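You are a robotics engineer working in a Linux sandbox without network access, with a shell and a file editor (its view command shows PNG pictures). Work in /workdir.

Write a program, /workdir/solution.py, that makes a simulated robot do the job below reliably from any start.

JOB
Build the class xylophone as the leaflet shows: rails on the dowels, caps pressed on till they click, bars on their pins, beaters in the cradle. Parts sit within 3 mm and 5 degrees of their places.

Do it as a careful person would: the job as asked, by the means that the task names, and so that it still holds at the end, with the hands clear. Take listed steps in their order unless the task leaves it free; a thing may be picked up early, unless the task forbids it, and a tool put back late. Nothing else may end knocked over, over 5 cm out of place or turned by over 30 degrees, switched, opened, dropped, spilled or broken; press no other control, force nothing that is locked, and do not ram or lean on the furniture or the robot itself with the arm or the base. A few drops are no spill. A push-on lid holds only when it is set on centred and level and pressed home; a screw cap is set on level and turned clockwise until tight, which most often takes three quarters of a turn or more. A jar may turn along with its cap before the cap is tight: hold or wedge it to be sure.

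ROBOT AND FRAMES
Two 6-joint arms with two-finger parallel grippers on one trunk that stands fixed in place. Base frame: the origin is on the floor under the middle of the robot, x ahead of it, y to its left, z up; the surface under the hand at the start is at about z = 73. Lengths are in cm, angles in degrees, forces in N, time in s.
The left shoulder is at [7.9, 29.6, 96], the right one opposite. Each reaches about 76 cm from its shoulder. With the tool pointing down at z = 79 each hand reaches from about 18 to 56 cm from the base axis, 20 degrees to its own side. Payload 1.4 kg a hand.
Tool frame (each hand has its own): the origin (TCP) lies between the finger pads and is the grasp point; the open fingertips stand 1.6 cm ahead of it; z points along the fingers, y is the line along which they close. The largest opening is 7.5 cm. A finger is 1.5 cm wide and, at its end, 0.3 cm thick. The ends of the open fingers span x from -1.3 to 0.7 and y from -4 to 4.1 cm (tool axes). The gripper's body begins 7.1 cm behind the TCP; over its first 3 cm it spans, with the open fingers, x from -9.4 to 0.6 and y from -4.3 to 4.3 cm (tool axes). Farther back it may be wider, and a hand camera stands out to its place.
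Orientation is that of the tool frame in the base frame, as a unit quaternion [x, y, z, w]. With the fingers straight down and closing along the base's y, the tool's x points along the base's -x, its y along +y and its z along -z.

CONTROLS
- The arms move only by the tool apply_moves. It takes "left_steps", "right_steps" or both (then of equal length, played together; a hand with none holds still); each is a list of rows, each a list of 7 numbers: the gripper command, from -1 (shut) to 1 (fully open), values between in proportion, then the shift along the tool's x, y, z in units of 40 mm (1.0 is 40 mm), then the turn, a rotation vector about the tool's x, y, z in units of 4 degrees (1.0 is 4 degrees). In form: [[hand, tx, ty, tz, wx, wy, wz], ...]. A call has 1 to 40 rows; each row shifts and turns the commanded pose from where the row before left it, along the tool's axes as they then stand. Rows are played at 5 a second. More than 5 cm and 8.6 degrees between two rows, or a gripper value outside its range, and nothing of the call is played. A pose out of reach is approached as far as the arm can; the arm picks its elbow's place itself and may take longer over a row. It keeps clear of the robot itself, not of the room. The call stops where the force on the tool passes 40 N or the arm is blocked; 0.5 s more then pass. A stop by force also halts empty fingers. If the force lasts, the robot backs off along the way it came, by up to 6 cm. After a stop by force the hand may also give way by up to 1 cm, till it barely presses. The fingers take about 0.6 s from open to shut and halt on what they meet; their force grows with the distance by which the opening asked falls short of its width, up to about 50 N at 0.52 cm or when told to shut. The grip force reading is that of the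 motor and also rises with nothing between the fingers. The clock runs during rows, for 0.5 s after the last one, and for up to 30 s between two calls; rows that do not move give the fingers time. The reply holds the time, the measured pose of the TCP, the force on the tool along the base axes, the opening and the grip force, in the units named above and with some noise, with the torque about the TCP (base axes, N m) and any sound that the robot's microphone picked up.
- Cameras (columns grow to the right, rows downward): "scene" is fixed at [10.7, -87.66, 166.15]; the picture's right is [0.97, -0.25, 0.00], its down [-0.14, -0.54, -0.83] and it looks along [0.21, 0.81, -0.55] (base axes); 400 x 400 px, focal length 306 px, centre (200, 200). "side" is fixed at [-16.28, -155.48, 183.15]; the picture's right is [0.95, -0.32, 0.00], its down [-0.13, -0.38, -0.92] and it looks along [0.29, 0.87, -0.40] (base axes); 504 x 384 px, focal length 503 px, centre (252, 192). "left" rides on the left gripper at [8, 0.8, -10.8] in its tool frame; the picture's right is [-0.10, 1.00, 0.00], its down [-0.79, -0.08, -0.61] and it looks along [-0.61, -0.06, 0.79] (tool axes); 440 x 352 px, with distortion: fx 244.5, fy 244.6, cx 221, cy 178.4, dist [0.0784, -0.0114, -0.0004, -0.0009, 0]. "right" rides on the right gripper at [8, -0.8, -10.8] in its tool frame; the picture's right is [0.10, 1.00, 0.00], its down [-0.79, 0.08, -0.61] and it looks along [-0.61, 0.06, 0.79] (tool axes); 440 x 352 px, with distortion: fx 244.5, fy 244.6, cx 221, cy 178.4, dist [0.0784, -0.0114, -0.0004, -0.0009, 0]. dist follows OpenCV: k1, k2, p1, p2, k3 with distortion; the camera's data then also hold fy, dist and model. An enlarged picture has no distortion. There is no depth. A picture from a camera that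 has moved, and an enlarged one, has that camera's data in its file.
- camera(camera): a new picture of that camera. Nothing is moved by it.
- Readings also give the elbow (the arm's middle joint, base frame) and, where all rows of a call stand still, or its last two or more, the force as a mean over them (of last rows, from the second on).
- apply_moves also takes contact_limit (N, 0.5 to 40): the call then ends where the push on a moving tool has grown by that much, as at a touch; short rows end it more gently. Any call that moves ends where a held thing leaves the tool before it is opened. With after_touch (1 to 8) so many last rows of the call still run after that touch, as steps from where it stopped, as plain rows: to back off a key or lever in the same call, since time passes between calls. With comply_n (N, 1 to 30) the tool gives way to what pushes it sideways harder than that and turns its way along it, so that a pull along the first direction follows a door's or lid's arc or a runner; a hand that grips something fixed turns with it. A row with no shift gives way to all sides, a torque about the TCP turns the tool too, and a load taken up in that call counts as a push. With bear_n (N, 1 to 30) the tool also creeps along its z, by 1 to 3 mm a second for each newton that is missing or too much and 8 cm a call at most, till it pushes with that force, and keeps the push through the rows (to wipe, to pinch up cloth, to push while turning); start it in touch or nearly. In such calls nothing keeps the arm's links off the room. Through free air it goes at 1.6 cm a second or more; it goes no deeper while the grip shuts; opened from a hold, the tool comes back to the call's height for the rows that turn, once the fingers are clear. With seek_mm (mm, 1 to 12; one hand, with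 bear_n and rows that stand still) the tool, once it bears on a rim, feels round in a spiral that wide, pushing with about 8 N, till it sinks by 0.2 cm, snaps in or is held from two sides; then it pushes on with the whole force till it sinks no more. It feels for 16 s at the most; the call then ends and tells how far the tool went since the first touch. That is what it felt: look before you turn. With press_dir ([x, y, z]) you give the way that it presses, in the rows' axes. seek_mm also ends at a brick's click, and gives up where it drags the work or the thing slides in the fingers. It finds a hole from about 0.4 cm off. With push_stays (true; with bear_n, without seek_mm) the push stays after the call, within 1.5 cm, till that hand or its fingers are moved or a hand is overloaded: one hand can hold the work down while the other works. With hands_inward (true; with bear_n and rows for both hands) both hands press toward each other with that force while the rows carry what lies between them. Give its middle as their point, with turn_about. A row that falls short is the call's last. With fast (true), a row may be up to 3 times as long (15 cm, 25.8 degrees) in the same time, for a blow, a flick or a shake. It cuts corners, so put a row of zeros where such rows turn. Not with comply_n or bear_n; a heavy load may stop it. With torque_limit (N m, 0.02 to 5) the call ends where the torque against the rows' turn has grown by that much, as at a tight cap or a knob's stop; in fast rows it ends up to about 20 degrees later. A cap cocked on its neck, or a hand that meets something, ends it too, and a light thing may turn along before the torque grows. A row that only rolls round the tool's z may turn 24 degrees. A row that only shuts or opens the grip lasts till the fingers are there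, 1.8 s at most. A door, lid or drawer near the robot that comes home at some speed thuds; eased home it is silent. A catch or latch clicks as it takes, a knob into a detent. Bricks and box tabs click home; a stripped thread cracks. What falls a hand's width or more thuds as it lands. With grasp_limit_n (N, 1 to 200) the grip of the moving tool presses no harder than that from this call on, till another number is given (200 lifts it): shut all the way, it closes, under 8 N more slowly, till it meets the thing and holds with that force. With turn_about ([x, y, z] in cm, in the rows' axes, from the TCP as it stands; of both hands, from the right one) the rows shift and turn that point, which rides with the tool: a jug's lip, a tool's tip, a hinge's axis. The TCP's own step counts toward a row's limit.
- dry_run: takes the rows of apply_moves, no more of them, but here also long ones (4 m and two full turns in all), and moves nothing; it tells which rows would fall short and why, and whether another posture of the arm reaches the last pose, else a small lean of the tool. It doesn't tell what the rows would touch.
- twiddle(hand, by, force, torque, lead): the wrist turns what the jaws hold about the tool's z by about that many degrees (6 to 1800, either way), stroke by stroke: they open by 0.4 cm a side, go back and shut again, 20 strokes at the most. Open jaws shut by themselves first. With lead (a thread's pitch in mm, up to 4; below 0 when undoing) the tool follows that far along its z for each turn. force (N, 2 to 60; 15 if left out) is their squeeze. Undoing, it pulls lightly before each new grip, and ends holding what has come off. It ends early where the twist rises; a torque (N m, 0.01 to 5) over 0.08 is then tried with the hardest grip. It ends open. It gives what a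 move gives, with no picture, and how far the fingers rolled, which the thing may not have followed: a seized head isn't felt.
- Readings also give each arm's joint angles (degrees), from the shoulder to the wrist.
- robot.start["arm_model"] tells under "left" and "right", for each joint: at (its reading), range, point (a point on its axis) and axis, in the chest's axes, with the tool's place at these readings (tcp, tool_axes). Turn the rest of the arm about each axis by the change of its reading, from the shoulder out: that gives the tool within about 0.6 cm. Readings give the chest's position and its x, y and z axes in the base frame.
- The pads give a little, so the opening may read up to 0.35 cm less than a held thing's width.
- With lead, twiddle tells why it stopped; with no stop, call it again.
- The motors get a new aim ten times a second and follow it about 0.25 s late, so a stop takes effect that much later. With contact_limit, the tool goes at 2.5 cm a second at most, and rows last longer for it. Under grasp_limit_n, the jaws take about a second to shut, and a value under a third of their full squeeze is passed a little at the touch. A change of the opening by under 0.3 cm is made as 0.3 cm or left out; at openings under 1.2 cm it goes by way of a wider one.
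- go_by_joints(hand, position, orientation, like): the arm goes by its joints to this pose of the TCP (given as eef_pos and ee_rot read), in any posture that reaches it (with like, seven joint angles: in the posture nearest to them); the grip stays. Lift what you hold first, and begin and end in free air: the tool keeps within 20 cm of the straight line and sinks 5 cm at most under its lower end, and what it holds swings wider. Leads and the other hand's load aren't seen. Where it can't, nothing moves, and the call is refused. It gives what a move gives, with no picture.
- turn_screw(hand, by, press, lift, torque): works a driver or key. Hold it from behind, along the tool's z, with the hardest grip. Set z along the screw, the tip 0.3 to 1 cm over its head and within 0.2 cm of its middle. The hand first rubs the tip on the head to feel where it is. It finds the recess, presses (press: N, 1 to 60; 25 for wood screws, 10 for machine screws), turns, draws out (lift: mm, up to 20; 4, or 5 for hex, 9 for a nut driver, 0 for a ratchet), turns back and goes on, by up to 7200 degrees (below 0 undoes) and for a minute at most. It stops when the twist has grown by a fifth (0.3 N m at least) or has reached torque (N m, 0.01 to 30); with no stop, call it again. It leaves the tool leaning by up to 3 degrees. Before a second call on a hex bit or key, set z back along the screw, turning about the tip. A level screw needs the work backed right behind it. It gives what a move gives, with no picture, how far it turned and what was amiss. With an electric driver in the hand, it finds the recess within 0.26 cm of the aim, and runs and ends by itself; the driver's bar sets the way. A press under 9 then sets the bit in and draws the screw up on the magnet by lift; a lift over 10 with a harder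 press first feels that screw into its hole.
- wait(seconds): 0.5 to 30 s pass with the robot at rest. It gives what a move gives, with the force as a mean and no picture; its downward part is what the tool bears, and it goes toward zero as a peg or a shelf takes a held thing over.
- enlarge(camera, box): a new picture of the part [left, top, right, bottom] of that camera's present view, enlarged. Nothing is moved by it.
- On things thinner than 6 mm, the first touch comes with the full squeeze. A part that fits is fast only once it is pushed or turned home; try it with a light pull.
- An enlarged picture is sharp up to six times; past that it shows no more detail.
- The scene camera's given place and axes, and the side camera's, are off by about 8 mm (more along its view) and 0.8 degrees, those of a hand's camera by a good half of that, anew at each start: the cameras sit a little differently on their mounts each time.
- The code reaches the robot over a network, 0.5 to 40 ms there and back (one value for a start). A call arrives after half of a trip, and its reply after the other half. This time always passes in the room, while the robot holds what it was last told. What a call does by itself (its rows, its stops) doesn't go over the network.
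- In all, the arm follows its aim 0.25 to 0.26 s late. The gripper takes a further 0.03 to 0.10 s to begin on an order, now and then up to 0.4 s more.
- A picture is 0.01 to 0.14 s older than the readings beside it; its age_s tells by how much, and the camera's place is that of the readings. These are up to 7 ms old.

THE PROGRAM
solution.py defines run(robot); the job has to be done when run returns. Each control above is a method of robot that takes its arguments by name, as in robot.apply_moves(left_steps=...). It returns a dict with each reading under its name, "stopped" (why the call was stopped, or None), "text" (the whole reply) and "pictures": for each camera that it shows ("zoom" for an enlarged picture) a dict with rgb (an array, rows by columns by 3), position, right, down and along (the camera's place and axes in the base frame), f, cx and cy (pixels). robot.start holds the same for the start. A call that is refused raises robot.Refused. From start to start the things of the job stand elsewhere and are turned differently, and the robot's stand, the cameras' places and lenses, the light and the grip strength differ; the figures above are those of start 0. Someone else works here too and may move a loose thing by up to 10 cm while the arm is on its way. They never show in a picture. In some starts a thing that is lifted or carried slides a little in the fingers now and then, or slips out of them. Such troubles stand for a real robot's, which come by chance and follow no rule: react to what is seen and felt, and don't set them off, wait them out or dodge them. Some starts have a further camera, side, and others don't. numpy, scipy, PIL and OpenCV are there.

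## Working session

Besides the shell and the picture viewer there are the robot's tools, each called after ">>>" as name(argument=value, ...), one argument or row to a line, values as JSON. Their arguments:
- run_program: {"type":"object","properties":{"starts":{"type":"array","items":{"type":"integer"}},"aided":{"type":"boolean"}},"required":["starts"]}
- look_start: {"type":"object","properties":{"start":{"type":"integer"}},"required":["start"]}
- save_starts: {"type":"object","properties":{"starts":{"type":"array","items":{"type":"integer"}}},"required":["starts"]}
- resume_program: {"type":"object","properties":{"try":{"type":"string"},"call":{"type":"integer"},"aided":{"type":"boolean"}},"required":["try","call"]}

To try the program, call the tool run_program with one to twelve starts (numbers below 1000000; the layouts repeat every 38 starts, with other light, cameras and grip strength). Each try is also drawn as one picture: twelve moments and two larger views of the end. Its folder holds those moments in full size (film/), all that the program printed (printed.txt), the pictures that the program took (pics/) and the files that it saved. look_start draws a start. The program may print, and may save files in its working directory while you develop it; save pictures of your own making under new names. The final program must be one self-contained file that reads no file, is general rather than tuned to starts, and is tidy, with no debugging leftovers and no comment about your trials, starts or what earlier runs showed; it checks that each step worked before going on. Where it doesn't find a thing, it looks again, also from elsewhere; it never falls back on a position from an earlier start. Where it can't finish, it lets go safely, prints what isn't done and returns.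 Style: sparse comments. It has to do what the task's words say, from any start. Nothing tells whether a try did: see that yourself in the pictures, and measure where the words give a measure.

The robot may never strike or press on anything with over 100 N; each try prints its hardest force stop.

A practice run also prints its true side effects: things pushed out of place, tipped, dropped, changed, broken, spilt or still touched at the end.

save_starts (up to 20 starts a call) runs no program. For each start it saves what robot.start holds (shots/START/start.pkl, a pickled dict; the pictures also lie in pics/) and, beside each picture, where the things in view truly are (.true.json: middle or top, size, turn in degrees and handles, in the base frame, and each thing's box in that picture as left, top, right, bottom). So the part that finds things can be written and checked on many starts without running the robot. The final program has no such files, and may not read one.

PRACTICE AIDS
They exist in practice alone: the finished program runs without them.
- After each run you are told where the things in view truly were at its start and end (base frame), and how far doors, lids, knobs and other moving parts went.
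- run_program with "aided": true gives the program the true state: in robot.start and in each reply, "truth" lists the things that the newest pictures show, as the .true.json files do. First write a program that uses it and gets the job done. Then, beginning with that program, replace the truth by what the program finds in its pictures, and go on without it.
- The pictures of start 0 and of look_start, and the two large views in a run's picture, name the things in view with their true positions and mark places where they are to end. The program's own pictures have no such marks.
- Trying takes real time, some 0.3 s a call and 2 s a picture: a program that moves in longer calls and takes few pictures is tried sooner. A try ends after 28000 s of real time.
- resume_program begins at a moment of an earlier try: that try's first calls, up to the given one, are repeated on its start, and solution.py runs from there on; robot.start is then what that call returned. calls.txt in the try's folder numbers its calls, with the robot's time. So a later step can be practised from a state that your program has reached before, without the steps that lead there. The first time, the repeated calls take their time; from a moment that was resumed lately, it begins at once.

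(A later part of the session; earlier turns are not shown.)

>>> run_program(
  starts=[533,571,577,589,597,602,586,604,572,585,601,593],
)

```text
start 533: the program ran to its end; ended at 1531 s after 1060 calls; force stops 0; side effects: none; picture: runs/039_start533/film.png
truly, at the start (base frame, cm): pinned felt rail middle [35.3, -11.0, 75.7], turned -90.0 degrees; pinned felt rail middle [39.3, -11.0, 75.7], turned -90.0 degrees; red note bar middle [56.7, -36.6, 74.7], turned -90.0 degrees; orange note bar middle [56.7, 19.5, 74.7], turned -90.0 degrees; yellow note bar middle [56.7, -46.4, 74.7], turned -90.0 degrees; green note bar middle [37.6, 21.4, 74.7], turned 91.0 degrees; teal note bar middle [56.7, -31.7, 74.7], turned -90.0 degrees; blue note bar middle [56.7, 24.4, 74.7], turned -90.0 degrees; purple note bar middle [40.9, -42.2, 74.7], turned -31.0 degrees; pink note bar middle [56.7, 14.6, 74.7], turned -90.0 degrees; xylophone beater middle [54.9, 29.2, 76.1], turned 90.0 degrees; xylophone beater middle [54.8, -51.2, 76.1], turned 90.0 degrees; black dowel cap middle [45.1, 25.3, 75.0], turned -124.0 degrees; black dowel cap middle [34.5, 10.5, 75.0], turned -150.0 degrees; black dowel cap middle [31.4, -27.6, 73.8], turned -102.0 degrees; xylophone work board middle [49.6, -11.0, 74.8], turned -90.0 degrees
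truly, at the end (base frame, cm): pinned felt rail middle [34.5, 18.4, 79.9], turned -48.0 degrees; pinned felt rail middle [40.8, 23.3, 80.4], turned -55.0 degrees; red note bar middle [57.3, -27.9, 74.7], turned -88.0 degrees; orange note bar middle [53.7, 38.1, 74.7], turned -141.0 degrees; yellow note bar middle [57.6, -37.7, 74.7], turned -88.0 degrees; green note bar middle [31.3, 40.0, 74.3], turned 125.0 degrees; teal note bar middle [57.2, -23.0, 74.7], turned -88.0 degrees; blue note bar middle [55.9, 39.4, 74.7], turned -141.0 degrees; purple note bar middle [41.7, -34.0, 74.7], turned -29.0 degrees; pink note bar middle [51.8, 36.6, 74.7], turned -141.0 degrees; xylophone beater middle [53.5, 37.8, 76.1], turned 92.0 degrees; xylophone beater middle [55.9, -42.6, 76.1], turned 92.0 degrees; black dowel cap middle [24.0, 29.9, 79.6], turned -98.0 degrees; black dowel cap middle [31.6, 36.2, 80.2], turned -169.0 degrees; xylophone sound box middle [34.6, 18.2, 77.5], turned -51.0 degrees
Not finished: the cap can't be taken where it lies. Still to be fitted: cap, cap, red bar, orange bar, yellow bar, green bar, teal bar, blue bar, purple bar, pink bar, beater, beater.
rai@53 [59 rail has moved] rai@102 cap@149 [190 stopped in row 5 (left hand): arm was blocked;] [191 stopped in row 8 (left hand): arm was blocked;] cap@194 lose cap [203 cap isn't where it was] cap@279 [324 stopped in row 1 (left hand): arm was blocked;] set0 lose cap [341 cap isn't where it was] lose pink lose orange [374 cap has moved] lose orange lose beater [523 cap doesn't go on] set0 lose cap lose orange lose blue lose pink lose green lose red lose yellow lose teal lose red lose purple lose beater [654 cap isn't seated] lose orange lose pink lose pink lose cap lose teal lose pink lose pink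 lose orange lose pink lose cap lose orange lose pink lose cap lose orange lose cap [1059 cap can't be taken where it lies] | looks 99 real 1861

start 571: the program ran to its end; ended at 1050 s after 902 calls; force stops 0; side effects: none; picture: runs/039_start571/film.png
truly, at the start (base frame, cm): pinned felt rail middle [35.3, -11.0, 75.7], turned -90.0 degrees; pinned felt rail middle [39.3, -11.0, 75.7], turned -90.0 degrees; red note bar middle [56.7, -36.6, 74.7], turned -90.0 degrees; orange note bar middle [56.7, 19.5, 74.7], turned -90.0 degrees; yellow note bar middle [56.7, -46.4, 74.7], turned -90.0 degrees; green note bar middle [37.6, 21.4, 74.7], turned 91.0 degrees; teal note bar middle [56.7, -31.7, 74.7], turned -90.0 degrees; blue note bar middle [56.7, 24.4, 74.7], turned -90.0 degrees; purple note bar middle [40.9, -42.2, 74.7], turned -31.0 degrees; pink note bar middle [56.7, 14.6, 74.7], turned -90.0 degrees; xylophone beater middle [54.9, 29.2, 76.1], turned 90.0 degrees; xylophone beater middle [54.8, -51.2, 76.1], turned 90.0 degrees; black dowel cap middle [45.1, 25.3, 75.0], turned -124.0 degrees; black dowel cap middle [34.5, 10.5, 75.0], turned -150.0 degrees; black dowel cap middle [62.1, -42.6, 75.0], turned 72.0 degrees; black dowel cap middle [31.4, -27.6, 73.8], turned -102.0 degrees
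truly, at the end (base frame, cm): pinned felt rail middle [54.0, -10.9, 79.7], turned -87.0 degrees; pinned felt rail middle [62.0, -10.9, 79.7], turned -94.0 degrees; red note bar middle [58.1, 0.3, 80.2], turned -91.0 degrees; orange note bar middle [58.1, -2.8, 80.2], turned -90.0 degrees; yellow note bar middle [58.1, -6.2, 80.2], turned -90.0 degrees; green note bar middle [58.0, -9.2, 80.2], turned -90.0 degrees; teal note bar middle [58.1, -12.4, 80.2], turned -90.0 degrees; blue note bar middle [58.1, -15.6, 80.2], turned -90.0 degrees; purple note bar middle [58.0, -18.9, 80.2], turned -90.0 degrees; pink note bar middle [58.0, -22.2, 80.2], turned 90.0 degrees; xylophone beater middle [47.7, -11.9, 76.9], turned 0.0 degrees; xylophone beater middle [44.6, -12.0, 76.9], turned 0.0 degrees; black dowel cap middle [53.1, 4.7, 80.2], turned -160.0 degrees; black dowel cap middle [63.0, 4.7, 80.2], turned 156.0 degrees
rai@56 rai@99 cap@140 cap@186 cap@232 cap@276 red@326 [332 red bar has moved] ora@380 yel@426 gre@467 set0 tea@539 blu@580 set0 pur@649 pin@693 set0 bea@762 bea@805 | looks 6 real 1196

start 577: the program ran to its end; ended at 1087 s after 990 calls; force stops 0; side effects: none; picture: runs/039_start577/film.png
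truly, at the start (base frame, cm): pinned felt rail middle [35.3, -6.0, 75.7], turned -90.0 degrees; pinned felt rail middle [39.3, -6.0, 75.7], turned -90.0 degrees; red note bar middle [56.7, -31.6, 74.7], turned -90.0 degrees; orange note bar middle [56.7, 24.5, 74.7], turned -90.0 degrees; yellow note bar middle [56.7, -41.4, 74.7], turned -90.0 degrees; green note bar middle [56.7, 14.7, 74.7], turned -90.0 degrees; teal note bar middle [58.4, -27.2, 74.7], turned -87.0 degrees; blue note bar middle [56.7, 29.4, 74.7], turned -90.0 degrees; purple note bar middle [56.7, -36.5, 74.7], turned -90.0 degrees; pink note bar middle [56.7, 19.6, 74.7], turned -90.0 degrees; xylophone beater middle [54.9, 34.2, 76.1], turned 91.0 degrees; xylophone beater middle [54.8, -46.2, 76.1], turned 91.0 degrees; black dowel cap middle [41.4, 19.3, 75.0], turned -45.0 degrees; black dowel cap middle [36.9, 20.1, 75.0], turned -86.0 degrees; black dowel cap middle [32.2, -21.6, 73.8], turned -80.0 degrees; black dowel cap middle [40.8, -41.4, 75.0], turned 67.0 degrees
truly, at the end (base frame, cm): pinned felt rail middle [54.1, -5.9, 79.7], turned -87.0 degrees; pinned felt rail middle [62.1, -6.0, 79.7], turned -94.0 degrees; red note bar middle [58.2, 5.3, 80.2], turned 88.0 degrees; orange note bar middle [58.2, 2.1, 80.2], turned -92.0 degrees; yellow note bar middle [58.2, -1.1, 80.2], turned -91.0 degrees; green note bar middle [58.2, -4.3, 80.2], turned -92.0 degrees; teal note bar middle [58.2, -7.4, 80.2], turned -90.0 degrees; blue note bar middle [58.2, -10.6, 80.2], turned 90.0 degrees; purple note bar middle [58.1, -13.8, 80.2], turned -90.0 degrees; pink note bar middle [58.0, -17.2, 80.2], turned -90.0 degrees; xylophone beater middle [47.9, -7.0, 76.9], turned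 0.0 degrees; xylophone beater middle [44.7, -6.9, 76.9], turned 0.0 degrees; black dowel cap middle [53.2, 9.7, 80.2], turned -82.0 degrees; black dowel cap middle [63.1, 9.7, 80.2], turned -118.0 degrees; black dowel cap middle [61.1, -21.7, 80.2], turned 105.0 degrees
rai@54 rai@104 cap@148 [210 stopped in row 5 (left hand): arm was blocked;] cap@213 cap@261 cap@303 red@357 set0 ora@430 yel@475 gre@522 tea@569 blu@613 set0 pur@685 pin@730 set0 bea@805 bea@852 set2 | looks 6 real 1208

start 589: the program ran to its end; ended at 2629 s after 1812 calls; force stops 1, the hardest at 40 N; side effects: none; picture: runs/039_start589/film.png
truly, at the start (base frame, cm): pinned felt rail middle [35.3, -11.0, 75.7], turned -90.0 degrees; pinned felt rail middle [39.3, -11.0, 75.7], turned -90.0 degrees; red note bar middle [56.7, -36.6, 74.7], turned -90.0 degrees; orange note bar middle [56.7, 19.5, 74.7], turned -90.0 degrees; yellow note bar middle [56.7, -46.4, 74.7], turned -90.0 degrees; green note bar middle [56.7, 9.7, 74.7], turned -90.0 degrees; teal note bar middle [56.7, -31.7, 74.7], turned -90.0 degrees; blue note bar middle [56.7, 24.4, 74.7], turned -90.0 degrees; purple note bar middle [56.7, -41.5, 74.7], turned -90.0 degrees; pink note bar middle [56.7, 14.6, 74.7], turned -90.0 degrees; xylophone beater middle [54.9, 29.2, 76.1], turned 91.0 degrees; xylophone beater middle [54.8, -51.2, 76.1], turned 91.0 degrees; black dowel cap middle [47.7, 24.2, 75.0], turned 164.0 degrees; black dowel cap middle [37.8, 20.9, 75.0], turned -88.0 degrees; black dowel cap middle [44.4, -46.6, 75.0], turned 142.0 degrees; black dowel cap middle [67.9, -42.2, 73.8], turned 140.0 degrees
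truly, at the end (base frame, cm): pinned felt rail middle [51.3, -7.0, 80.4], turned -81.0 degrees; pinned felt rail middle [43.4, -8.6, 80.1], turned -74.0 degrees; red note bar middle [50.9, -33.2, 74.7], turned -78.0 degrees; orange note bar middle [38.8, 21.6, 74.7], turned -78.0 degrees; yellow note bar middle [53.1, -42.8, 74.7], turned -78.0 degrees; green note bar middle [40.9, 12.0, 74.7], turned -78.0 degrees; teal note bar middle [49.9, -28.5, 74.7], turned -78.0 degrees; blue note bar middle [37.7, 26.3, 74.7], turned -78.0 degrees; purple note bar middle [52.0, -38.0, 74.7], turned -78.0 degrees; pink note bar middle [39.9, 16.8, 74.7], turned -78.0 degrees; xylophone beater middle [34.5, 30.6, 76.1], turned 103.0 degrees; xylophone beater middle [52.3, -47.9, 76.1], turned 104.0 degrees; black dowel cap middle [48.9, 8.6, 80.9], turned -157.0 degrees; black dowel cap middle [60.2, -1.7, 73.8], turned -94.0 degrees; black dowel cap middle [43.1, -43.2, 75.0], turned 177.0 degrees
Not finished: the cap doesn't get to its place. Still to be fitted: cap, cap, cap, cap, red bar, orange bar, yellow bar, green bar, teal bar, blue bar, purple bar, pink bar, beater, beater.
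rai@57 rai@100 cap@148 [177 cap has slid in fingers] set0 [219 cap has slid in fingers] set0 [296 cap has slid in fingers] set0 lose cap [315 cap isn't where it was] lose orange lose green lose pink lose blue lose cap [343 cap isn't where it was] lose cap [387 cap isn't where it was] [423 cap has moved] lose cap [436 cap has moved] lose red lose yellow lose purple lose teal lose cap lose beater lose beater lose cap [612 cap has moved] [652 stopped in row 5 (right hand): arm was blocked] [653 stopped in row 8 (right hand): arm was blocked] [654 stopped in row 8 (right hand): arm was blocked] [655 stopped in row 7 (right hand): force on tool p] [658 cap isn't seated] lose cap [668 cap isn't where it was] lose cap lose teal [838 stopped in row 5 (left hand): arm was blocked ] [839 stopped in row 8 (left hand): arm was blocked ] [840 stopped in row 8 (left hand): arm was blocked ] [841 stopped in row 8 (left hand): arm was blocked ] [842 stopped in row 7 (left hand): arm was blocked ] [843 stopped in row 9 (left hand): arm was blocked ] [846 cap isn't seated] [856 cap has moved] lose cap [867 cap isn't where it was] lose cap lose cap lose cap lose cap lose cap lose cap lose cap lose cap [1325 cap isn't where it was] lose cap lose cap lose cap lose cap lose cap set90 lose cap [1809 cap doesn't get to its place] | looks 201 real 2791

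start 597: the program ran to its end; ended at 1225 s after 1049 calls; force stops 0; side effects: none; picture: runs/039_start597/film.png
truly, at the start (base frame, cm): pinned felt rail middle [35.3, -6.0, 75.7], turned -90.0 degrees; pinned felt rail middle [39.3, -6.0, 75.7], turned -90.0 degrees; red note bar middle [49.3, -32.3, 74.7], turned -90.0 degrees; orange note bar middle [56.7, 24.5, 74.7], turned -90.0 degrees; yellow note bar middle [56.7, -41.4, 74.7], turned -90.0 degrees; green note bar middle [56.7, 14.7, 74.7], turned -90.0 degrees; teal note bar middle [56.7, -26.7, 74.7], turned -90.0 degrees; blue note bar middle [38.3, 27.0, 74.7], turned -116.0 degrees; purple note bar middle [53.6, -37.0, 74.7], turned 85.0 degrees; pink note bar middle [56.7, 19.6, 74.7], turned -90.0 degrees; xylophone beater middle [54.9, 34.2, 76.1], turned 91.0 degrees; xylophone beater middle [54.8, -46.2, 76.1], turned 91.0 degrees; black dowel cap middle [46.9, 17.0, 75.0], turned -103.0 degrees; black dowel cap middle [45.4, -42.4, 75.0], turned 53.0 degrees; black dowel cap middle [33.9, -32.0, 75.0], turned 71.0 degrees; xylophone work board middle [49.6, -6.0, 74.8], turned -90.0 degrees
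truly, at the end (base frame, cm): pinned felt rail middle [54.1, -5.9, 79.7], turned -87.0 degrees; pinned felt rail middle [62.1, -6.0, 79.7], turned -94.0 degrees; red note bar middle [58.2, 5.3, 80.2], turned 89.0 degrees; orange note bar middle [58.2, 2.1, 80.2], turned -92.0 degrees; yellow note bar middle [58.1, -1.1, 80.2], turned -92.0 degrees; green note bar middle [58.1, -4.3, 80.2], turned -91.0 degrees; teal note bar middle [57.9, -7.4, 80.2], turned -90.0 degrees; blue note bar middle [58.0, -10.6, 80.2], turned 89.0 degrees; purple note bar middle [58.0, -13.8, 80.2], turned 90.0 degrees; pink note bar middle [58.1, -17.1, 80.2], turned 90.0 degrees; xylophone beater middle [47.9, -7.0, 76.9], turned 0.0 degrees; xylophone beater middle [44.7, -6.9, 76.9], turned 0.0 degrees; black dowel cap middle [63.1, 9.7, 80.2], turned -150.0 degrees; black dowel cap middle [53.2, 9.7, 80.2], turned -126.0 degrees; black dowel cap middle [61.1, -21.7, 80.2], turned 166.0 degrees
rai@54 rai@101 cap@145 [185 stopped in row 5 (left hand): arm was blocked;] [186 stopped in row 8 (left hand): arm was blocked;] cap@189 cap@237 set0 cap@325 set20 lose cap set0 red@457 set0 ora@530 yel@574 gre@620 tea@662 blu@704 set0 pur@772 [778 purple bar has moved] pin@824 set0 bea@905 bea@950 | looks 7 real 1359

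start 602: the program ran to its end; ended at 1119 s after 1011 calls; force stops 1, the hardest at 40 N; side effects: none; picture: runs/039_start602/film.png
truly, at the start (base frame, cm): pinned felt rail middle [35.3, -11.0, 75.7], turned -90.0 degrees; pinned felt rail middle [39.3, -11.0, 75.7], turned -90.0 degrees; red note bar middle [62.0, -39.6, 74.7], turned -81.0 degrees; orange note bar middle [56.7, 19.5, 74.7], turned -90.0 degrees; yellow note bar middle [56.7, -46.4, 74.7], turned -90.0 degrees; green note bar middle [56.7, 9.7, 74.7], turned -90.0 degrees; teal note bar middle [50.7, -31.8, 74.7], turned 82.0 degrees; blue note bar middle [56.7, 24.4, 74.7], turned -90.0 degrees; purple note bar middle [37.9, -44.7, 74.7], turned -62.0 degrees; pink note bar middle [56.7, 14.6, 74.7], turned -90.0 degrees; xylophone beater middle [54.9, 29.2, 76.1], turned 91.0 degrees; xylophone beater middle [54.8, -51.2, 76.1], turned 91.0 degrees; black dowel cap middle [41.7, 19.8, 75.0], turned 71.0 degrees; black dowel cap middle [34.6, 8.4, 75.0], turned -46.0 degrees; black dowel cap middle [48.9, -41.6, 75.0], turned -12.0 degrees; black dowel cap middle [37.8, -33.2, 75.0], turned -38.0 degrees
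truly, at the end (base frame, cm): pinned felt rail middle [54.1, -11.0, 79.7], turned -87.0 degrees; pinned felt rail middle [62.1, -11.0, 79.7], turned -94.0 degrees; red note bar middle [58.1, 0.2, 80.2], turned -91.0 degrees; orange note bar middle [58.2, -2.9, 80.2], turned -91.0 degrees; yellow note bar middle [58.1, -6.0, 80.2], turned -90.0 degrees; green note bar middle [58.2, -9.4, 80.2], turned -90.0 degrees; teal note bar middle [58.1, -12.4, 80.2], turned 90.0 degrees; blue note bar middle [58.2, -15.6, 80.2], turned 90.0 degrees; purple note bar middle [58.2, -18.8, 80.2], turned -90.0 degrees; pink note bar middle [58.2, -22.1, 80.2], turned -90.0 degrees; xylophone beater middle [47.9, -12.0, 76.9], turned 0.0 degrees; xylophone beater middle [44.7, -12.1, 76.9], turned 0.0 degrees; black dowel cap middle [53.2, 4.6, 80.2], turned -17.0 degrees; black dowel cap middle [63.1, 4.6, 80.2], turned -98.0 degrees; black dowel cap middle [55.1, -26.7, 80.2], turned -3.0 degrees; xylophone work board middle [49.6, -11.0, 74.8], turned -90.0 degrees
rai@53 [70 stopped in row 19 (right hand): held thing lef] lose rail [82 rail has moved] rai@123 cap@180 [219 stopped in row 5 (left hand): arm was blocked;] cap@222 cap@266 cap@313 red@359 [375 stopped in row 4 (right hand): held thing left] lose red ora@425 yel@469 gre@512 set0 [569 stopped in row 1 (right hand): force on tool p] tea@616 blu@658 set0 pur@735 pin@781 set0 bea@869 bea@912 | looks 8 real 1213

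start 586: the program ran to its end; ended at 1145 s after 1004 calls; force stops 0; side effects: none; picture: runs/039_start586/film.png
truly, at the start (base frame, cm): pinned felt rail middle [33.7, -17.3, 75.7], turned -91.0 degrees; pinned felt rail middle [39.3, -11.0, 75.7], turned -90.0 degrees; red note bar middle [56.7, -36.6, 74.7], turned -90.0 degrees; orange note bar middle [34.5, 15.7, 74.7], turned 180.0 degrees; yellow note bar middle [56.7, -46.4, 74.7], turned -90.0 degrees; green note bar middle [56.7, 9.7, 74.7], turned -90.0 degrees; teal note bar middle [56.7, -31.7, 74.7], turned -90.0 degrees; blue note bar middle [56.7, 24.4, 74.7], turned -90.0 degrees; purple note bar middle [56.7, -41.5, 74.7], turned -90.0 degrees; pink note bar middle [54.5, 16.3, 74.7], turned 87.0 degrees; xylophone beater middle [54.9, 29.2, 76.1], turned 91.0 degrees; xylophone beater middle [54.9, -51.2, 76.1], turned 91.0 degrees; black dowel cap middle [44.6, 24.6, 75.0], turned -155.0 degrees; black dowel cap middle [45.7, 18.6, 75.0], turned 143.0 degrees; black dowel cap middle [33.7, -36.7, 75.0], turned -23.0 degrees; black dowel cap middle [41.2, -31.5, 75.0], turned -176.0 degrees
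truly, at the end (base frame, cm): pinned felt rail middle [62.1, -11.0, 79.7], turned -94.0 degrees; pinned felt rail middle [54.1, -10.9, 79.7], turned -86.0 degrees; red note bar middle [58.1, 0.3, 80.2], turned -91.0 degrees; orange note bar middle [58.0, -2.9, 80.2], turned 89.0 degrees; yellow note bar middle [58.2, -6.0, 80.2], turned -90.0 degrees; green note bar middle [58.0, -9.2, 80.2], turned -91.0 degrees; teal note bar middle [58.2, -12.4, 80.2], turned -90.0 degrees; blue note bar middle [58.2, -15.6, 80.2], turned -90.0 degrees; purple note bar middle [58.0, -18.8, 80.2], turned -90.0 degrees; pink note bar middle [58.2, -22.2, 80.2], turned 90.0 degrees; xylophone beater middle [47.9, -12.1, 76.9], turned 0.0 degrees; xylophone beater middle [44.6, -12.0, 76.9], turned 0.0 degrees; black dowel cap middle [53.1, 4.7, 80.2], turned 176.0 degrees; black dowel cap middle [63.1, 4.7, 80.2], turned 48.0 degrees; black dowel cap middle [61.1, -26.7, 80.2], turned 48.0 degrees; black dowel cap middle [55.1, -26.7, 80.2], turned 96.0 degrees
rai@89 [95 rail has moved] rai@136 cap@192 cap@234 cap@297 cap@348 red@392 ora@434 yel@477 gre@520 set0 tea@590 blu@633 set0 pur@703 pin@747 set0 bea@816 bea@862 [904 beater isn't seated] | looks 13 real 1271

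start 604: the program ran to its end; ended at 1090 s after 985 calls; force stops 0; side effects: none; picture: runs/039_start604/film.png
truly, at the start (base frame, cm): pinned felt rail middle [34.8, -14.1, 75.7], turned 88.0 degrees; pinned felt rail middle [39.3, -16.0, 75.7], turned -90.0 degrees; red note bar middle [56.7, -41.6, 74.7], turned -90.0 degrees; orange note bar middle [56.7, 14.5, 74.7], turned -90.0 degrees; yellow note bar middle [56.7, -51.4, 74.7], turned -90.0 degrees; green note bar middle [43.0, 10.2, 74.7], turned -10.0 degrees; teal note bar middle [56.7, -36.7, 74.7], turned -90.0 degrees; blue note bar middle [56.7, 19.4, 74.7], turned -90.0 degrees; purple note bar middle [61.7, -46.2, 74.7], turned -86.0 degrees; pink note bar middle [56.7, 9.6, 74.7], turned -90.0 degrees; xylophone beater middle [54.9, 24.2, 76.1], turned 91.0 degrees; xylophone beater middle [54.8, -56.2, 76.1], turned 91.0 degrees; black dowel cap middle [38.0, 13.9, 75.0], turned 112.0 degrees; black dowel cap middle [36.3, 6.8, 75.0], turned 162.0 degrees; black dowel cap middle [41.6, -35.1, 75.0], turned 148.0 degrees; black dowel cap middle [37.8, -45.0, 75.0], turned 23.0 degrees
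truly, at the end (base frame, cm): pinned felt rail middle [54.1, -15.9, 79.7], turned 94.0 degrees; pinned felt rail middle [62.1, -15.9, 79.7], turned -93.0 degrees; red note bar middle [58.2, -4.6, 80.2], turned -90.0 degrees; orange note bar middle [58.2, -7.8, 80.2], turned 90.0 degrees; yellow note bar middle [58.2, -11.0, 80.2], turned -90.0 degrees; green note bar middle [58.0, -14.2, 80.2], turned -90.0 degrees; teal note bar middle [58.1, -17.4, 80.2], turned -90.0 degrees; blue note bar middle [58.1, -20.6, 80.2], turned -90.0 degrees; purple note bar middle [58.3, -23.8, 80.2], turned -90.0 degrees; pink note bar middle [58.3, -27.1, 80.2], turned 90.0 degrees; xylophone beater middle [44.6, -16.9, 76.9], turned 0.0 degrees; xylophone beater middle [48.0, -16.8, 76.9], turned 0.0 degrees; black dowel cap middle [61.1, -31.7, 80.2], turned 26.0 degrees; black dowel cap middle [63.1, -0.3, 80.2], turned 169.0 degrees; xylophone work board middle [49.6, -16.0, 74.8], turned -90.0 degrees
rai@57 rai@105 cap@150 cap@217 [260 stopped in row 5 (right hand): arm was blocked] cap@263 cap@312 [319 cap has moved] red@370 ora@417 set0 yel@488 gre@533 tea@580 blu@624 set0 pur@715 pin@756 set0 bea@841 bea@885 | looks 6 real 1237

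start 572: the program ran to its end; ended at 1036 s after 913 calls; force stops 0; side effects: none; picture: runs/039_start572/film.png
truly, at the start (base frame, cm): pinned felt rail middle [35.3, -1.0, 75.7], turned -90.0 degrees; pinned felt rail middle [39.3, -1.0, 75.7], turned -90.0 degrees; red note bar middle [56.7, -26.6, 74.7], turned -90.0 degrees; orange note bar middle [51.3, 28.8, 74.7], turned 89.0 degrees; yellow note bar middle [56.7, -36.4, 74.7], turned -90.0 degrees; green note bar middle [56.7, 19.7, 74.7], turned -90.0 degrees; teal note bar middle [60.3, -22.4, 74.7], turned 91.0 degrees; blue note bar middle [56.7, 34.4, 74.7], turned -90.0 degrees; purple note bar middle [56.7, -31.5, 74.7], turned -90.0 degrees; pink note bar middle [50.9, 23.8, 74.7], turned -86.0 degrees; xylophone beater middle [54.9, 39.2, 76.1], turned 91.0 degrees; xylophone beater middle [54.8, -41.2, 76.1], turned 91.0 degrees; black dowel cap middle [37.2, 19.8, 75.0], turned 145.0 degrees; black dowel cap middle [42.4, 24.8, 75.0], turned 105.0 degrees; black dowel cap middle [44.4, -35.1, 75.0], turned -9.0 degrees; black dowel cap middle [47.5, -32.0, 75.0], turned -96.0 degrees
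truly, at the end (base frame, cm): pinned felt rail middle [54.0, -0.9, 79.7], turned -86.0 degrees; pinned felt rail middle [62.0, -0.9, 79.7], turned -93.0 degrees; red note bar middle [58.1, 10.4, 80.2], turned 90.0 degrees; orange note bar middle [58.0, 7.1, 80.2], turned 89.0 degrees; yellow note bar middle [58.1, 3.9, 80.2], turned -91.0 degrees; green note bar middle [58.1, 0.7, 80.2], turned -91.0 degrees; teal note bar middle [58.2, -2.5, 80.2], turned 89.0 degrees; blue note bar middle [58.1, -5.6, 80.2], turned -90.0 degrees; purple note bar middle [58.1, -8.8, 80.2], turned -90.0 degrees; pink note bar middle [58.1, -12.2, 80.2], turned 90.0 degrees; xylophone beater middle [48.0, -2.1, 76.9], turned 0.0 degrees; xylophone beater middle [44.7, -2.0, 76.9], turned 0.0 degrees; black dowel cap middle [53.1, 14.7, 80.2], turned 101.0 degrees; black dowel cap middle [63.0, 14.7, 80.2], turned 51.0 degrees
rai@57 rai@103 cap@145 cap@188 cap@239 cap@289 red@332 set0 ora@420 yel@457 gre@501 tea@543 blu@584 pur@627 pin@672 set0 bea@744 bea@786 set2 | looks 6 real 1170

start 585: the program ran to its end; ended at 1100 s after 1019 calls; force stops 0; side effects: none; picture: runs/039_start585/film.png
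truly, at the start (base frame, cm): pinned felt rail middle [30.3, -6.0, 75.7], turned -90.0 degrees; pinned felt rail middle [34.3, -6.0, 75.7], turned -90.0 degrees; red note bar middle [51.7, -31.6, 74.7], turned -90.0 degrees; orange note bar middle [51.7, 24.5, 74.7], turned -90.0 degrees; yellow note bar middle [51.7, -41.4, 74.7], turned -90.0 degrees; green note bar middle [54.7, 14.8, 74.7], turned -88.0 degrees; teal note bar middle [51.7, -26.7, 74.7], turned -90.0 degrees; blue note bar middle [38.8, 23.3, 74.7], turned 5.0 degrees; purple note bar middle [51.7, -36.5, 74.7], turned -90.0 degrees; pink note bar middle [58.3, 28.7, 74.7], turned -88.0 degrees; xylophone beater middle [49.9, 34.2, 76.1], turned 91.0 degrees; xylophone beater middle [49.8, -46.2, 76.1], turned 91.0 degrees; black dowel cap middle [33.6, 14.4, 75.0], turned -132.0 degrees; black dowel cap middle [41.5, 14.0, 75.0], turned 145.0 degrees; black dowel cap middle [35.7, -42.5, 75.0], turned -158.0 degrees; black dowel cap middle [41.1, -25.7, 75.0], turned -167.0 degrees
truly, at the end (base frame, cm): pinned felt rail middle [49.1, -5.9, 79.7], turned -87.0 degrees; pinned felt rail middle [57.1, -5.9, 79.7], turned -94.0 degrees; red note bar middle [53.2, 5.3, 80.2], turned -90.0 degrees; orange note bar middle [53.3, 2.2, 80.2], turned -90.0 degrees; yellow note bar middle [53.2, -1.0, 80.2], turned -90.0 degrees; green note bar middle [53.0, -4.2, 80.2], turned 90.0 degrees; teal note bar middle [53.2, -7.4, 80.2], turned -90.0 degrees; blue note bar middle [53.2, -10.6, 80.2], turned -90.0 degrees; purple note bar middle [53.1, -13.8, 80.2], turned -90.0 degrees; pink note bar middle [53.1, -17.2, 80.2], turned 90.0 degrees; xylophone beater middle [42.9, -6.8, 76.9], turned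 0.0 degrees; xylophone beater middle [39.7, -6.9, 76.9], turned 180.0 degrees; black dowel cap middle [58.1, 9.7, 80.2], turned -152.0 degrees; black dowel cap middle [48.2, 9.7, 80.2], turned 100.0 degrees; black power lead middle [66.1, -44.2, 73.3]; black power plug middle [64.0, -33.0, 73.6], turned 0.0 degrees
rai@58 rai@105 cap@166 cap@224 cap@274 cap@315 red@364 ora@407 yel@455 gre@501 set0 tea@587 blu@633 set0 pur@711 pin@756 set0 bea@832 bea@892 set2 | looks 6 real 1216

start 601: the program ran to its end; ended at 1018 s after 901 calls; force stops 0; side effects: none; picture: runs/039_start601/film.png
truly, at the start (base frame, cm): pinned felt rail middle [30.3, -6.0, 75.7], turned -90.0 degrees; pinned felt rail middle [34.3, -6.0, 75.7], turned -90.0 degrees; red note bar middle [29.1, -32.9, 74.7], turned -20.0 degrees; orange note bar middle [51.7, 24.5, 74.7], turned -90.0 degrees; yellow note bar middle [51.7, -41.4, 74.7], turned -90.0 degrees; green note bar middle [36.3, 18.0, 74.7], turned -76.0 degrees; teal note bar middle [51.7, -26.7, 74.7], turned -90.0 degrees; blue note bar middle [51.7, 29.4, 74.7], turned -90.0 degrees; purple note bar middle [51.7, -36.5, 74.7], turned -90.0 degrees; pink note bar middle [51.7, 19.6, 74.7], turned -90.0 degrees; xylophone beater middle [49.9, 34.2, 76.1], turned 90.0 degrees; xylophone beater middle [49.8, -46.2, 76.1], turned 90.0 degrees; black dowel cap middle [38.2, 29.9, 75.0], turned 159.0 degrees; black dowel cap middle [37.5, 23.7, 75.0], turned 142.0 degrees; black dowel cap middle [40.6, -38.3, 75.0], turned -144.0 degrees; black dowel cap middle [36.6, -43.1, 75.0], turned -165.0 degrees
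truly, at the end (base frame, cm): pinned felt rail middle [49.1, -5.9, 79.7], turned -86.0 degrees; pinned felt rail middle [57.1, -5.9, 79.7], turned -93.0 degrees; red note bar middle [53.0, 5.4, 80.2], turned -90.0 degrees; orange note bar middle [53.2, 2.2, 80.2], turned -90.0 degrees; yellow note bar middle [53.0, -1.0, 80.2], turned -90.0 degrees; green note bar middle [53.2, -4.2, 80.2], turned -90.0 degrees; teal note bar middle [53.2, -7.4, 80.2], turned -90.0 degrees; blue note bar middle [53.3, -10.6, 80.2], turned 90.0 degrees; purple note bar middle [53.2, -13.8, 80.2], turned -90.0 degrees; pink note bar middle [53.3, -17.1, 80.2], turned 90.0 degrees; xylophone beater middle [42.9, -6.8, 76.9], turned 0.0 degrees; xylophone beater middle [39.7, -7.0, 76.9], turned -180.0 degrees; black dowel cap middle [48.2, 9.7, 80.2], turned -5.0 degrees; black dowel cap middle [58.1, 9.7, 80.2], turned 144.0 degrees; black dowel cap middle [50.1, -21.6, 80.2], turned -139.0 degrees; black dowel cap middle [56.1, -21.6, 80.2], turned -109.0 degrees
rai@53 rai@94 cap@152 cap@196 cap@247 cap@295 red@337 ora@385 yel@431 gre@478 tea@520 blu@564 set0 pur@638 pin@681 set0 bea@756 bea@801 | looks 6 real 1152

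start 593: the program ran to its end; ended at 971 s after 885 calls; force stops 0; side effects: none; picture: runs/039_start593/film.png
truly, at the start (base frame, cm): pinned felt rail middle [30.3, -11.0, 75.7], turned -90.0 degrees; pinned felt rail middle [34.3, -11.0, 75.7], turned -90.0 degrees; red note bar middle [51.7, -36.6, 74.7], turned -90.0 degrees; orange note bar middle [51.7, 19.5, 74.7], turned -90.0 degrees; yellow note bar middle [51.7, -46.4, 74.7], turned -90.0 degrees; green note bar middle [51.7, 9.7, 74.7], turned -90.0 degrees; teal note bar middle [34.0, -35.7, 74.7], turned 61.0 degrees; blue note bar middle [51.7, 24.4, 74.7], turned -90.0 degrees; purple note bar middle [51.7, -41.5, 74.7], turned -90.0 degrees; pink note bar middle [51.7, 14.6, 74.7], turned -90.0 degrees; xylophone beater middle [49.9, 29.2, 76.1], turned 91.0 degrees; xylophone beater middle [49.8, -51.2, 76.1], turned 91.0 degrees; black dowel cap middle [32.9, 22.7, 75.0], turned -91.0 degrees; black dowel cap middle [29.2, 15.7, 75.0], turned -163.0 degrees; black dowel cap middle [35.1, -47.8, 75.0], turned -68.0 degrees; black dowel cap middle [38.4, -45.3, 75.0], turned 179.0 degrees
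truly, at the end (base frame, cm): pinned felt rail middle [49.1, -11.0, 79.7], turned -87.0 degrees; pinned felt rail middle [57.1, -11.0, 79.7], turned -94.0 degrees; red note bar middle [53.0, 0.3, 80.2], turned -91.0 degrees; orange note bar middle [53.0, -2.8, 80.2], turned -90.0 degrees; yellow note bar middle [53.2, -6.2, 80.2], turned -92.0 degrees; green note bar middle [53.1, -9.2, 80.2], turned -90.0 degrees; teal note bar middle [53.0, -12.4, 80.2], turned 90.0 degrees; blue note bar middle [53.1, -15.6, 80.2], turned 90.0 degrees; purple note bar middle [53.2, -18.8, 80.2], turned -90.0 degrees; pink note bar middle [53.2, -22.2, 80.2], turned -90.0 degrees; xylophone beater middle [42.8, -12.0, 76.9], turned 0.0 degrees; xylophone beater middle [39.8, -12.0, 76.9], turned 180.0 degrees; black dowel cap middle [58.1, 4.6, 80.2], turned -165.0 degrees; black dowel cap middle [48.2, 4.6, 80.2], turned 132.0 degrees; black power plug middle [64.0, -38.0, 73.6], turned 0.0 degrees; black power lead middle [66.1, -49.2, 73.3]
rai@56 rai@98 cap@141 cap@186 cap@235 [243 cap has moved] cap@297 red@343 ora@383 yel@426 gre@468 tea@509 blu@550 set0 pur@623 pin@665 set0 bea@740 bea@784 | looks 6 real 1107
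```

```bash
cd /workdir && awk -F'[][ ]' '$2>=183 && $2<=204' runs/039_start533/log.txt | cut -c1-210; echo ...; awk -F'[][ ]' '$2>=279 && $2<=345' runs/039_start533/log.txt | cut -c1-210 | grep -v "missing"
```

```text
[183 225]      step z 81.24 [-0.03  0.02  0.12] [-0.18  0.09 -0.06] F [ 9. -4.  4.] | aim [ 0.09 -0.14  1.84 -2.27  0.18 -0.06] went [ 0.08  0.12  0.86 -1.14 -0.04  0.04]
[186 226]   reg l OK 0.74/538 [ 0.06 -0.04  0.03] [-0.06 -0.12 -0.06] sd [0.02 0.02 0.02]
[186 226]   see held cap 1 [1.0] [-0.01  0.01  0.  ] [-0.03 -0.08  0.  ] box [ 9.25 15.67  5.29] tilt 0.3
[187 227]      bear [ -0.  -0. -10.] [61.54  3.57 80.87] F [-6.29  2.67  9.13] gap 1.48 
[188 229]      bear [ -0.  -0. -16.] [61.47  3.55 80.59] F [ 0.22 -0.66 16.99] gap 1.48 
[189 230]      bear [ -0.  -0. -21.] [61.35  3.57 80.32] F [-6.75  2.99 22.19] gap 1.48 
[190 232]    REPLY {'stopped': 'stopped in row 5 (left hand): the arm was blocked; the commanded pose is now the measured one', 'stopped in row 5 (left hand)': 'the arm was blocked; the commanded pose is now th
[190 232] TROUBLE stopped in row 5 (left hand): the arm was blocked; the commanded pose is now the measured one
[191 234]    REPLY {'stopped': 'stopped in row 8 (left hand): the arm was blocked; the commanded pose is now the measured one', 'heard': 'snap', 'stopped in row 8 (left hand)': 'the arm was blocked; the command
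[191 234] TROUBLE stopped in row 8 (left hand): the arm was blocked; the commanded pose is now the measured one
[192 236]      bear [-0. -0. -0.] [61.51  3.5  81.01] F [-8.95  4.07  2.31] gap 1.48 CLICK
[193 238]   fingers 1.98 -> 1.99
[194 240] PICK cap right at [26.38  2.14 72.99] up [-0. -0.  1.] pitch 25 yaw 68 cost 1.1 open 1.6+1.5 to [ 60.28 -28.2   79.35] up [0. 0. 1.] cpu 3
[196 250]   fingers 3.06 -> 3.01
[201 257]   reg r OK 0.91/110 [ 0.15 -0.12 -0.04] [-0.17 -0.03 -0.06] sd [0.04 0.07 0.06]
[202 257] LOSE cap
[203 257]   see lying cap 0 [0.13]  [0. 0. 0.] [0. 0. 0.] box [-26.62  14.64  -1.21] tilt 0.1 
[203 257] TROUBLE the cap isn't where it was
[204 261]   fingers 3.51 -> 3.52
...
[279 353] PICK cap left at [44.17 23.8  74.22] up [0. 0. 1.] pitch 20 yaw 9 cost 0.6 open 1.6+1.3 to [52.25  3.2  79.35] up [0. 0. 1.] cpu 1
[281 360]   fingers 2.86 -> 2.83
[286 365]   reg l OK 0.74/106 [ 0.03 -0.04  0.01] [-0.27 -0.12  0.1 ] sd [0.04 0.03 0.04]
[286 365]   see lying cap 1 [1.0]  [-0.23  0.    0.05] [ 0.04  0.07 -0.  ] box [-9.06 36.3   0.07] tilt 0.1 
[288 368]      step z 77.52 [-0.01 -0.04 -0.06] [-0.28  0.1   0.15] F [-1. -1.  3.] | aim [ 0.09  1.48  0.04 -1.22  0.62 -0.06] went [-0.06  0.85  0.04 -0.84  0.31 -0.11]
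[289 369]      step z 76.95 [ 0.01  0.05 -0.16] [0.07 0.25 0.16] F [-1.  0.  2.] | aim [ 0.09  1.38  0.04 -1.03 -0.43  0.6 ] went [-0.08  1.01  0.01 -0.83 -0.31  0.09]
[290 370]      step z 76.67 [ 0.04 -0.04  0.06] [-0.2   0.32 -0.07] F [-0.  0.  3.] | aim [ 0.09  1.11  0.04 -0.78  0.58  0.18] went [-0.04  0.5  -0.02 -0.46  0.35  0.12]
[291 370]      step z 76.29 [ 0.   -0.03  0.02] [-0.16  0.49 -0.09] F [-3. -0.  3.] | aim [ 0.09  1.2   0.04 -0.76 -0.38  0.18] went [ 0.18  0.64  0.04 -0.51 -0.01  0.02]
[294 371]   reg l FAIL 0.68/32 [0. 0. 0.] [0. 0. 0.] sd [0.07 0.09 0.06]
[294 371]   see lying cap 1 [1.0]  [-0.09 -0.    0.01] [ 0.04 -0.   -0.  ] box [-9.14 36.3   0.08] tilt 0.2 
[295 373]   fingers 0.00 -> 1.48
[296 374] PUT cap [-0.75 15.7   5.15]
[301 381]   reg l OK 0.83/1150 [-0.    0.08  0.01] [-0.07 -0.1  -0.04] sd [0.02 0.02 0.02]
[301 381]   see held cap 1 [0.55, 0.57, 0.57] [ 0.04 -0.02  0.04] [ 0. -0.  0.] box [-0.74 15.67  8.41] tilt 0.1
[302 382]      step z 84.54 [ 0.03 -0.02  0.4 ] [ 0.   -0.09 -0.05] F [1. 0. 2.] | aim [-0.09  0.82 -0.3   0.22  0.11  0.18] went [ 0.01  0.03 -0.05  0.01 -0.11  0.  ]
[303 383]      step z 84.25 [-0.07  0.02  0.31] [ 0.13  0.24 -0.12] F [-7.  4. -0.] | aim [-0.09  1.39 -0.94  0.22  0.11  0.18] went [ 0.06  0.26  0.14 -0.04  0.07  0.06]
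[304 383]      step z 84.25 [-0.04  0.01  0.44] [ 0.14  0.18 -0.2 ] F [-6.  2.  0.] | aim [-0.09  1.42 -1.23  0.22  0.11  0.18] went [ 0.06  0.01 -0.01 -0.04 -0.01  0.08]
[305 384]      step z 83.59 [ 0.05 -0.06 -0.03] [0.28 0.63 0.08] F [-7.  5. -1.] | aim [-0.09  1.77 -1.41  0.22  0.11 -0.46] went [-0.01  1.24 -0.85  0.07 -0.   -0.28]
[306 385]      step z 83.46 [ 0.05 -0.04  0.19] [ 0.41  0.7  -0.17] F [-6.  3.  0.] | aim [-0.09  1.05 -0.38  0.22  0.11  0.57] went [ 0.    0.19 -0.06  0.    0.01  0.26]
[307 386]      step z 83.17 [-0.03 -0.03  0.23] [ 0.48  1.05 -0.14] F [-4.  2.  0.] | aim [-0.09  1.12 -0.38  0.22  0.11 -0.39] went [-0.02  0.33 -0.01  0.02  0.08 -0.06]
[308 386]      step z 82.47 [-0.11  0.12 -0.47] [ 0.64  0.76 -0.06] F [ 8. -4.  1.] | aim [-0.09 -1.73  3.16 -2.87 -0.43 -0.05] went [-0.01 -0.3   2.2  -2.09 -0.29  0.02]
[311 387]   reg l OK 0.83/958 [-0.04 -0.04 -0.07] [ 0.    0.09 -0.09] sd [0.02 0.02 0.02]
[311 387]   see held cap 1 [1.0] [ 0. -0.  0.] [ 0.01  0.   -0.  ] box [-0.95 15.8   6.24] tilt 1.1
[312 388]      step z 81.88 [-0.05 -0.02  0.04] [ 0.15  0.16 -0.18] F [ 5. -3.  1.] | aim [-0.09 -1.07  2.58 -3.08 -0.03 -0.42] went [ 0.01 -0.35  1.97 -2.55  0.1  -0.02]
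[313 389]      step z 81.50 [-0.02 -0.01  0.2 ] [ 0.07 -0.05  0.05] F [ 8. -4.  3.] | aim [-0.09 -0.2   1.93 -2.15 -0.39 -0.41] went [ 0.03  0.07  0.82 -1.11 -0.1  -0.2 ]
[314 390]      step z 81.48 [-0.04  0.01  0.19] [ 0.14 -0.04 -0.03] F [0. 1. 1.] | aim [-0.09 -0.2   1.02 -1.01 -0.03 -0.05] went [-0.06 -0.02  0.06  0.   -0.03  0.1 ]
[315 390]      step z 81.49 [-0.04 -0.01  0.2 ] [ 0.06 -0.02  0.07] F [ 2. -0.  2.] | aim [-0.09 -0.2   1.   -1.05 -0.03 -0.05] went [ 0.03 -0.   -0.01 -0.    0.04 -0.12]
[318 392]   reg l OK 0.83/861 [-0.    0.01  0.04] [-0.   -0.06 -0.02] sd [0.02 0.02 0.02]
[318 392]   see held cap 1 [1.0] [-0.01  0.01  0.  ] [0.02 0.01 0.  ] box [-0.78 15.7   5.37] tilt 0.1
[319 394]      bear [ -0.  -0. -10.] [51.78  3.44 81.23] F [-2.09  1.11  8.97] gap 1.48 
[320 395]      bear [ -0.  -0. -16.] [51.72  3.39 81.05] F [-2.88  1.71 14.98] gap 1.48 
[321 396]      bear [ -0.  -0. -21.] [51.67  3.38 80.86] F [ 0.29 -0.46 21.3 ] gap 1.48 
[322 398]      bear [ -0.  -0. -25.] [51.51  3.49 80.59] F [-3.45  2.22 24.68] gap 1.48 
[323 400]    REPLY {'heard': 'snap'}
[323 400]      bear [ -0.  -0. -29.] [51.25  3.61 79.91] F [-1.83  0.9  27.67] gap 1.48 CLICK
[324 400]    REPLY {'stopped': 'stopped in row 1 (left hand): the arm was blocked; the commanded pose is now the measured one', 'stopped in row 1 (left hand)': 'the arm was blocked; the commanded pose is now th
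[324 400] TROUBLE stopped in row 1 (left hand): the arm was blocked; the commanded pose is now the measured one
[325 401]   fingers 0.00 -> 1.48
[325 401] SET cap [-2. 21.  0.]
[330 407]   reg l FAIL 0.38/239 [0. 0. 0.] [0. 0. 0.] sd [0.06 0.09 0.05]
[330 407]   see held cap 1 [0.85] [ 0.    0.   -0.02] [ 0.01 -0.06 -0.  ] box [-3.01 20.77  5.86] tilt 1.7
[332 410]      step z 82.05 [-0.97 -0.21  0.72] [-0.21  1.32 -0.9 ] F [-8.  1.  8.] | aim [ 0.75  1.56  0.08 -2.74 -0.98 -0.84] went [ 0.04 -0.37 -0.07  0.3   0.13 -0.37]
[333 411]      step z 82.17 [-0.94 -0.24  0.52] [-0.31  1.25 -0.91] F [-5.  1.  6.] | aim [ 0.73  1.57  0.08 -2.72 -1.09 -0.46] went [-0.02 -0.09 -0.12  0.1   0.06 -0.01]
[334 412]   fingers 1.98 -> 1.99
[335 414] PICK cap left at [51.   8.5 74.2] up [0. 0. 1.] pitch 20 yaw -90 cost 0.6 open 1.6+1.5 to [52.25  3.2  79.35] up [0. 0. 1.] cpu 1
[337 421]   fingers 3.06 -> 3.10
[341 423]   reg l FAIL 0.31/161 [0. 0. 0.] [0. 0. 0.] sd [0.1  0.13 0.06]
[341 423] LOSE cap
[341 423]   see lying cap 0 [0.0]  [0. 0. 0.] [0. 0. 0.] box [-2. 21.  0.] tilt 0.0 
[341 423] TROUBLE the cap isn't where it was
[342 425]   fingers 3.60 -> 3.61
[343 428] LOOK [-2. 21.  0.] 19 0.72
[345 433]   fingers 7.50 -> 7.50
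```

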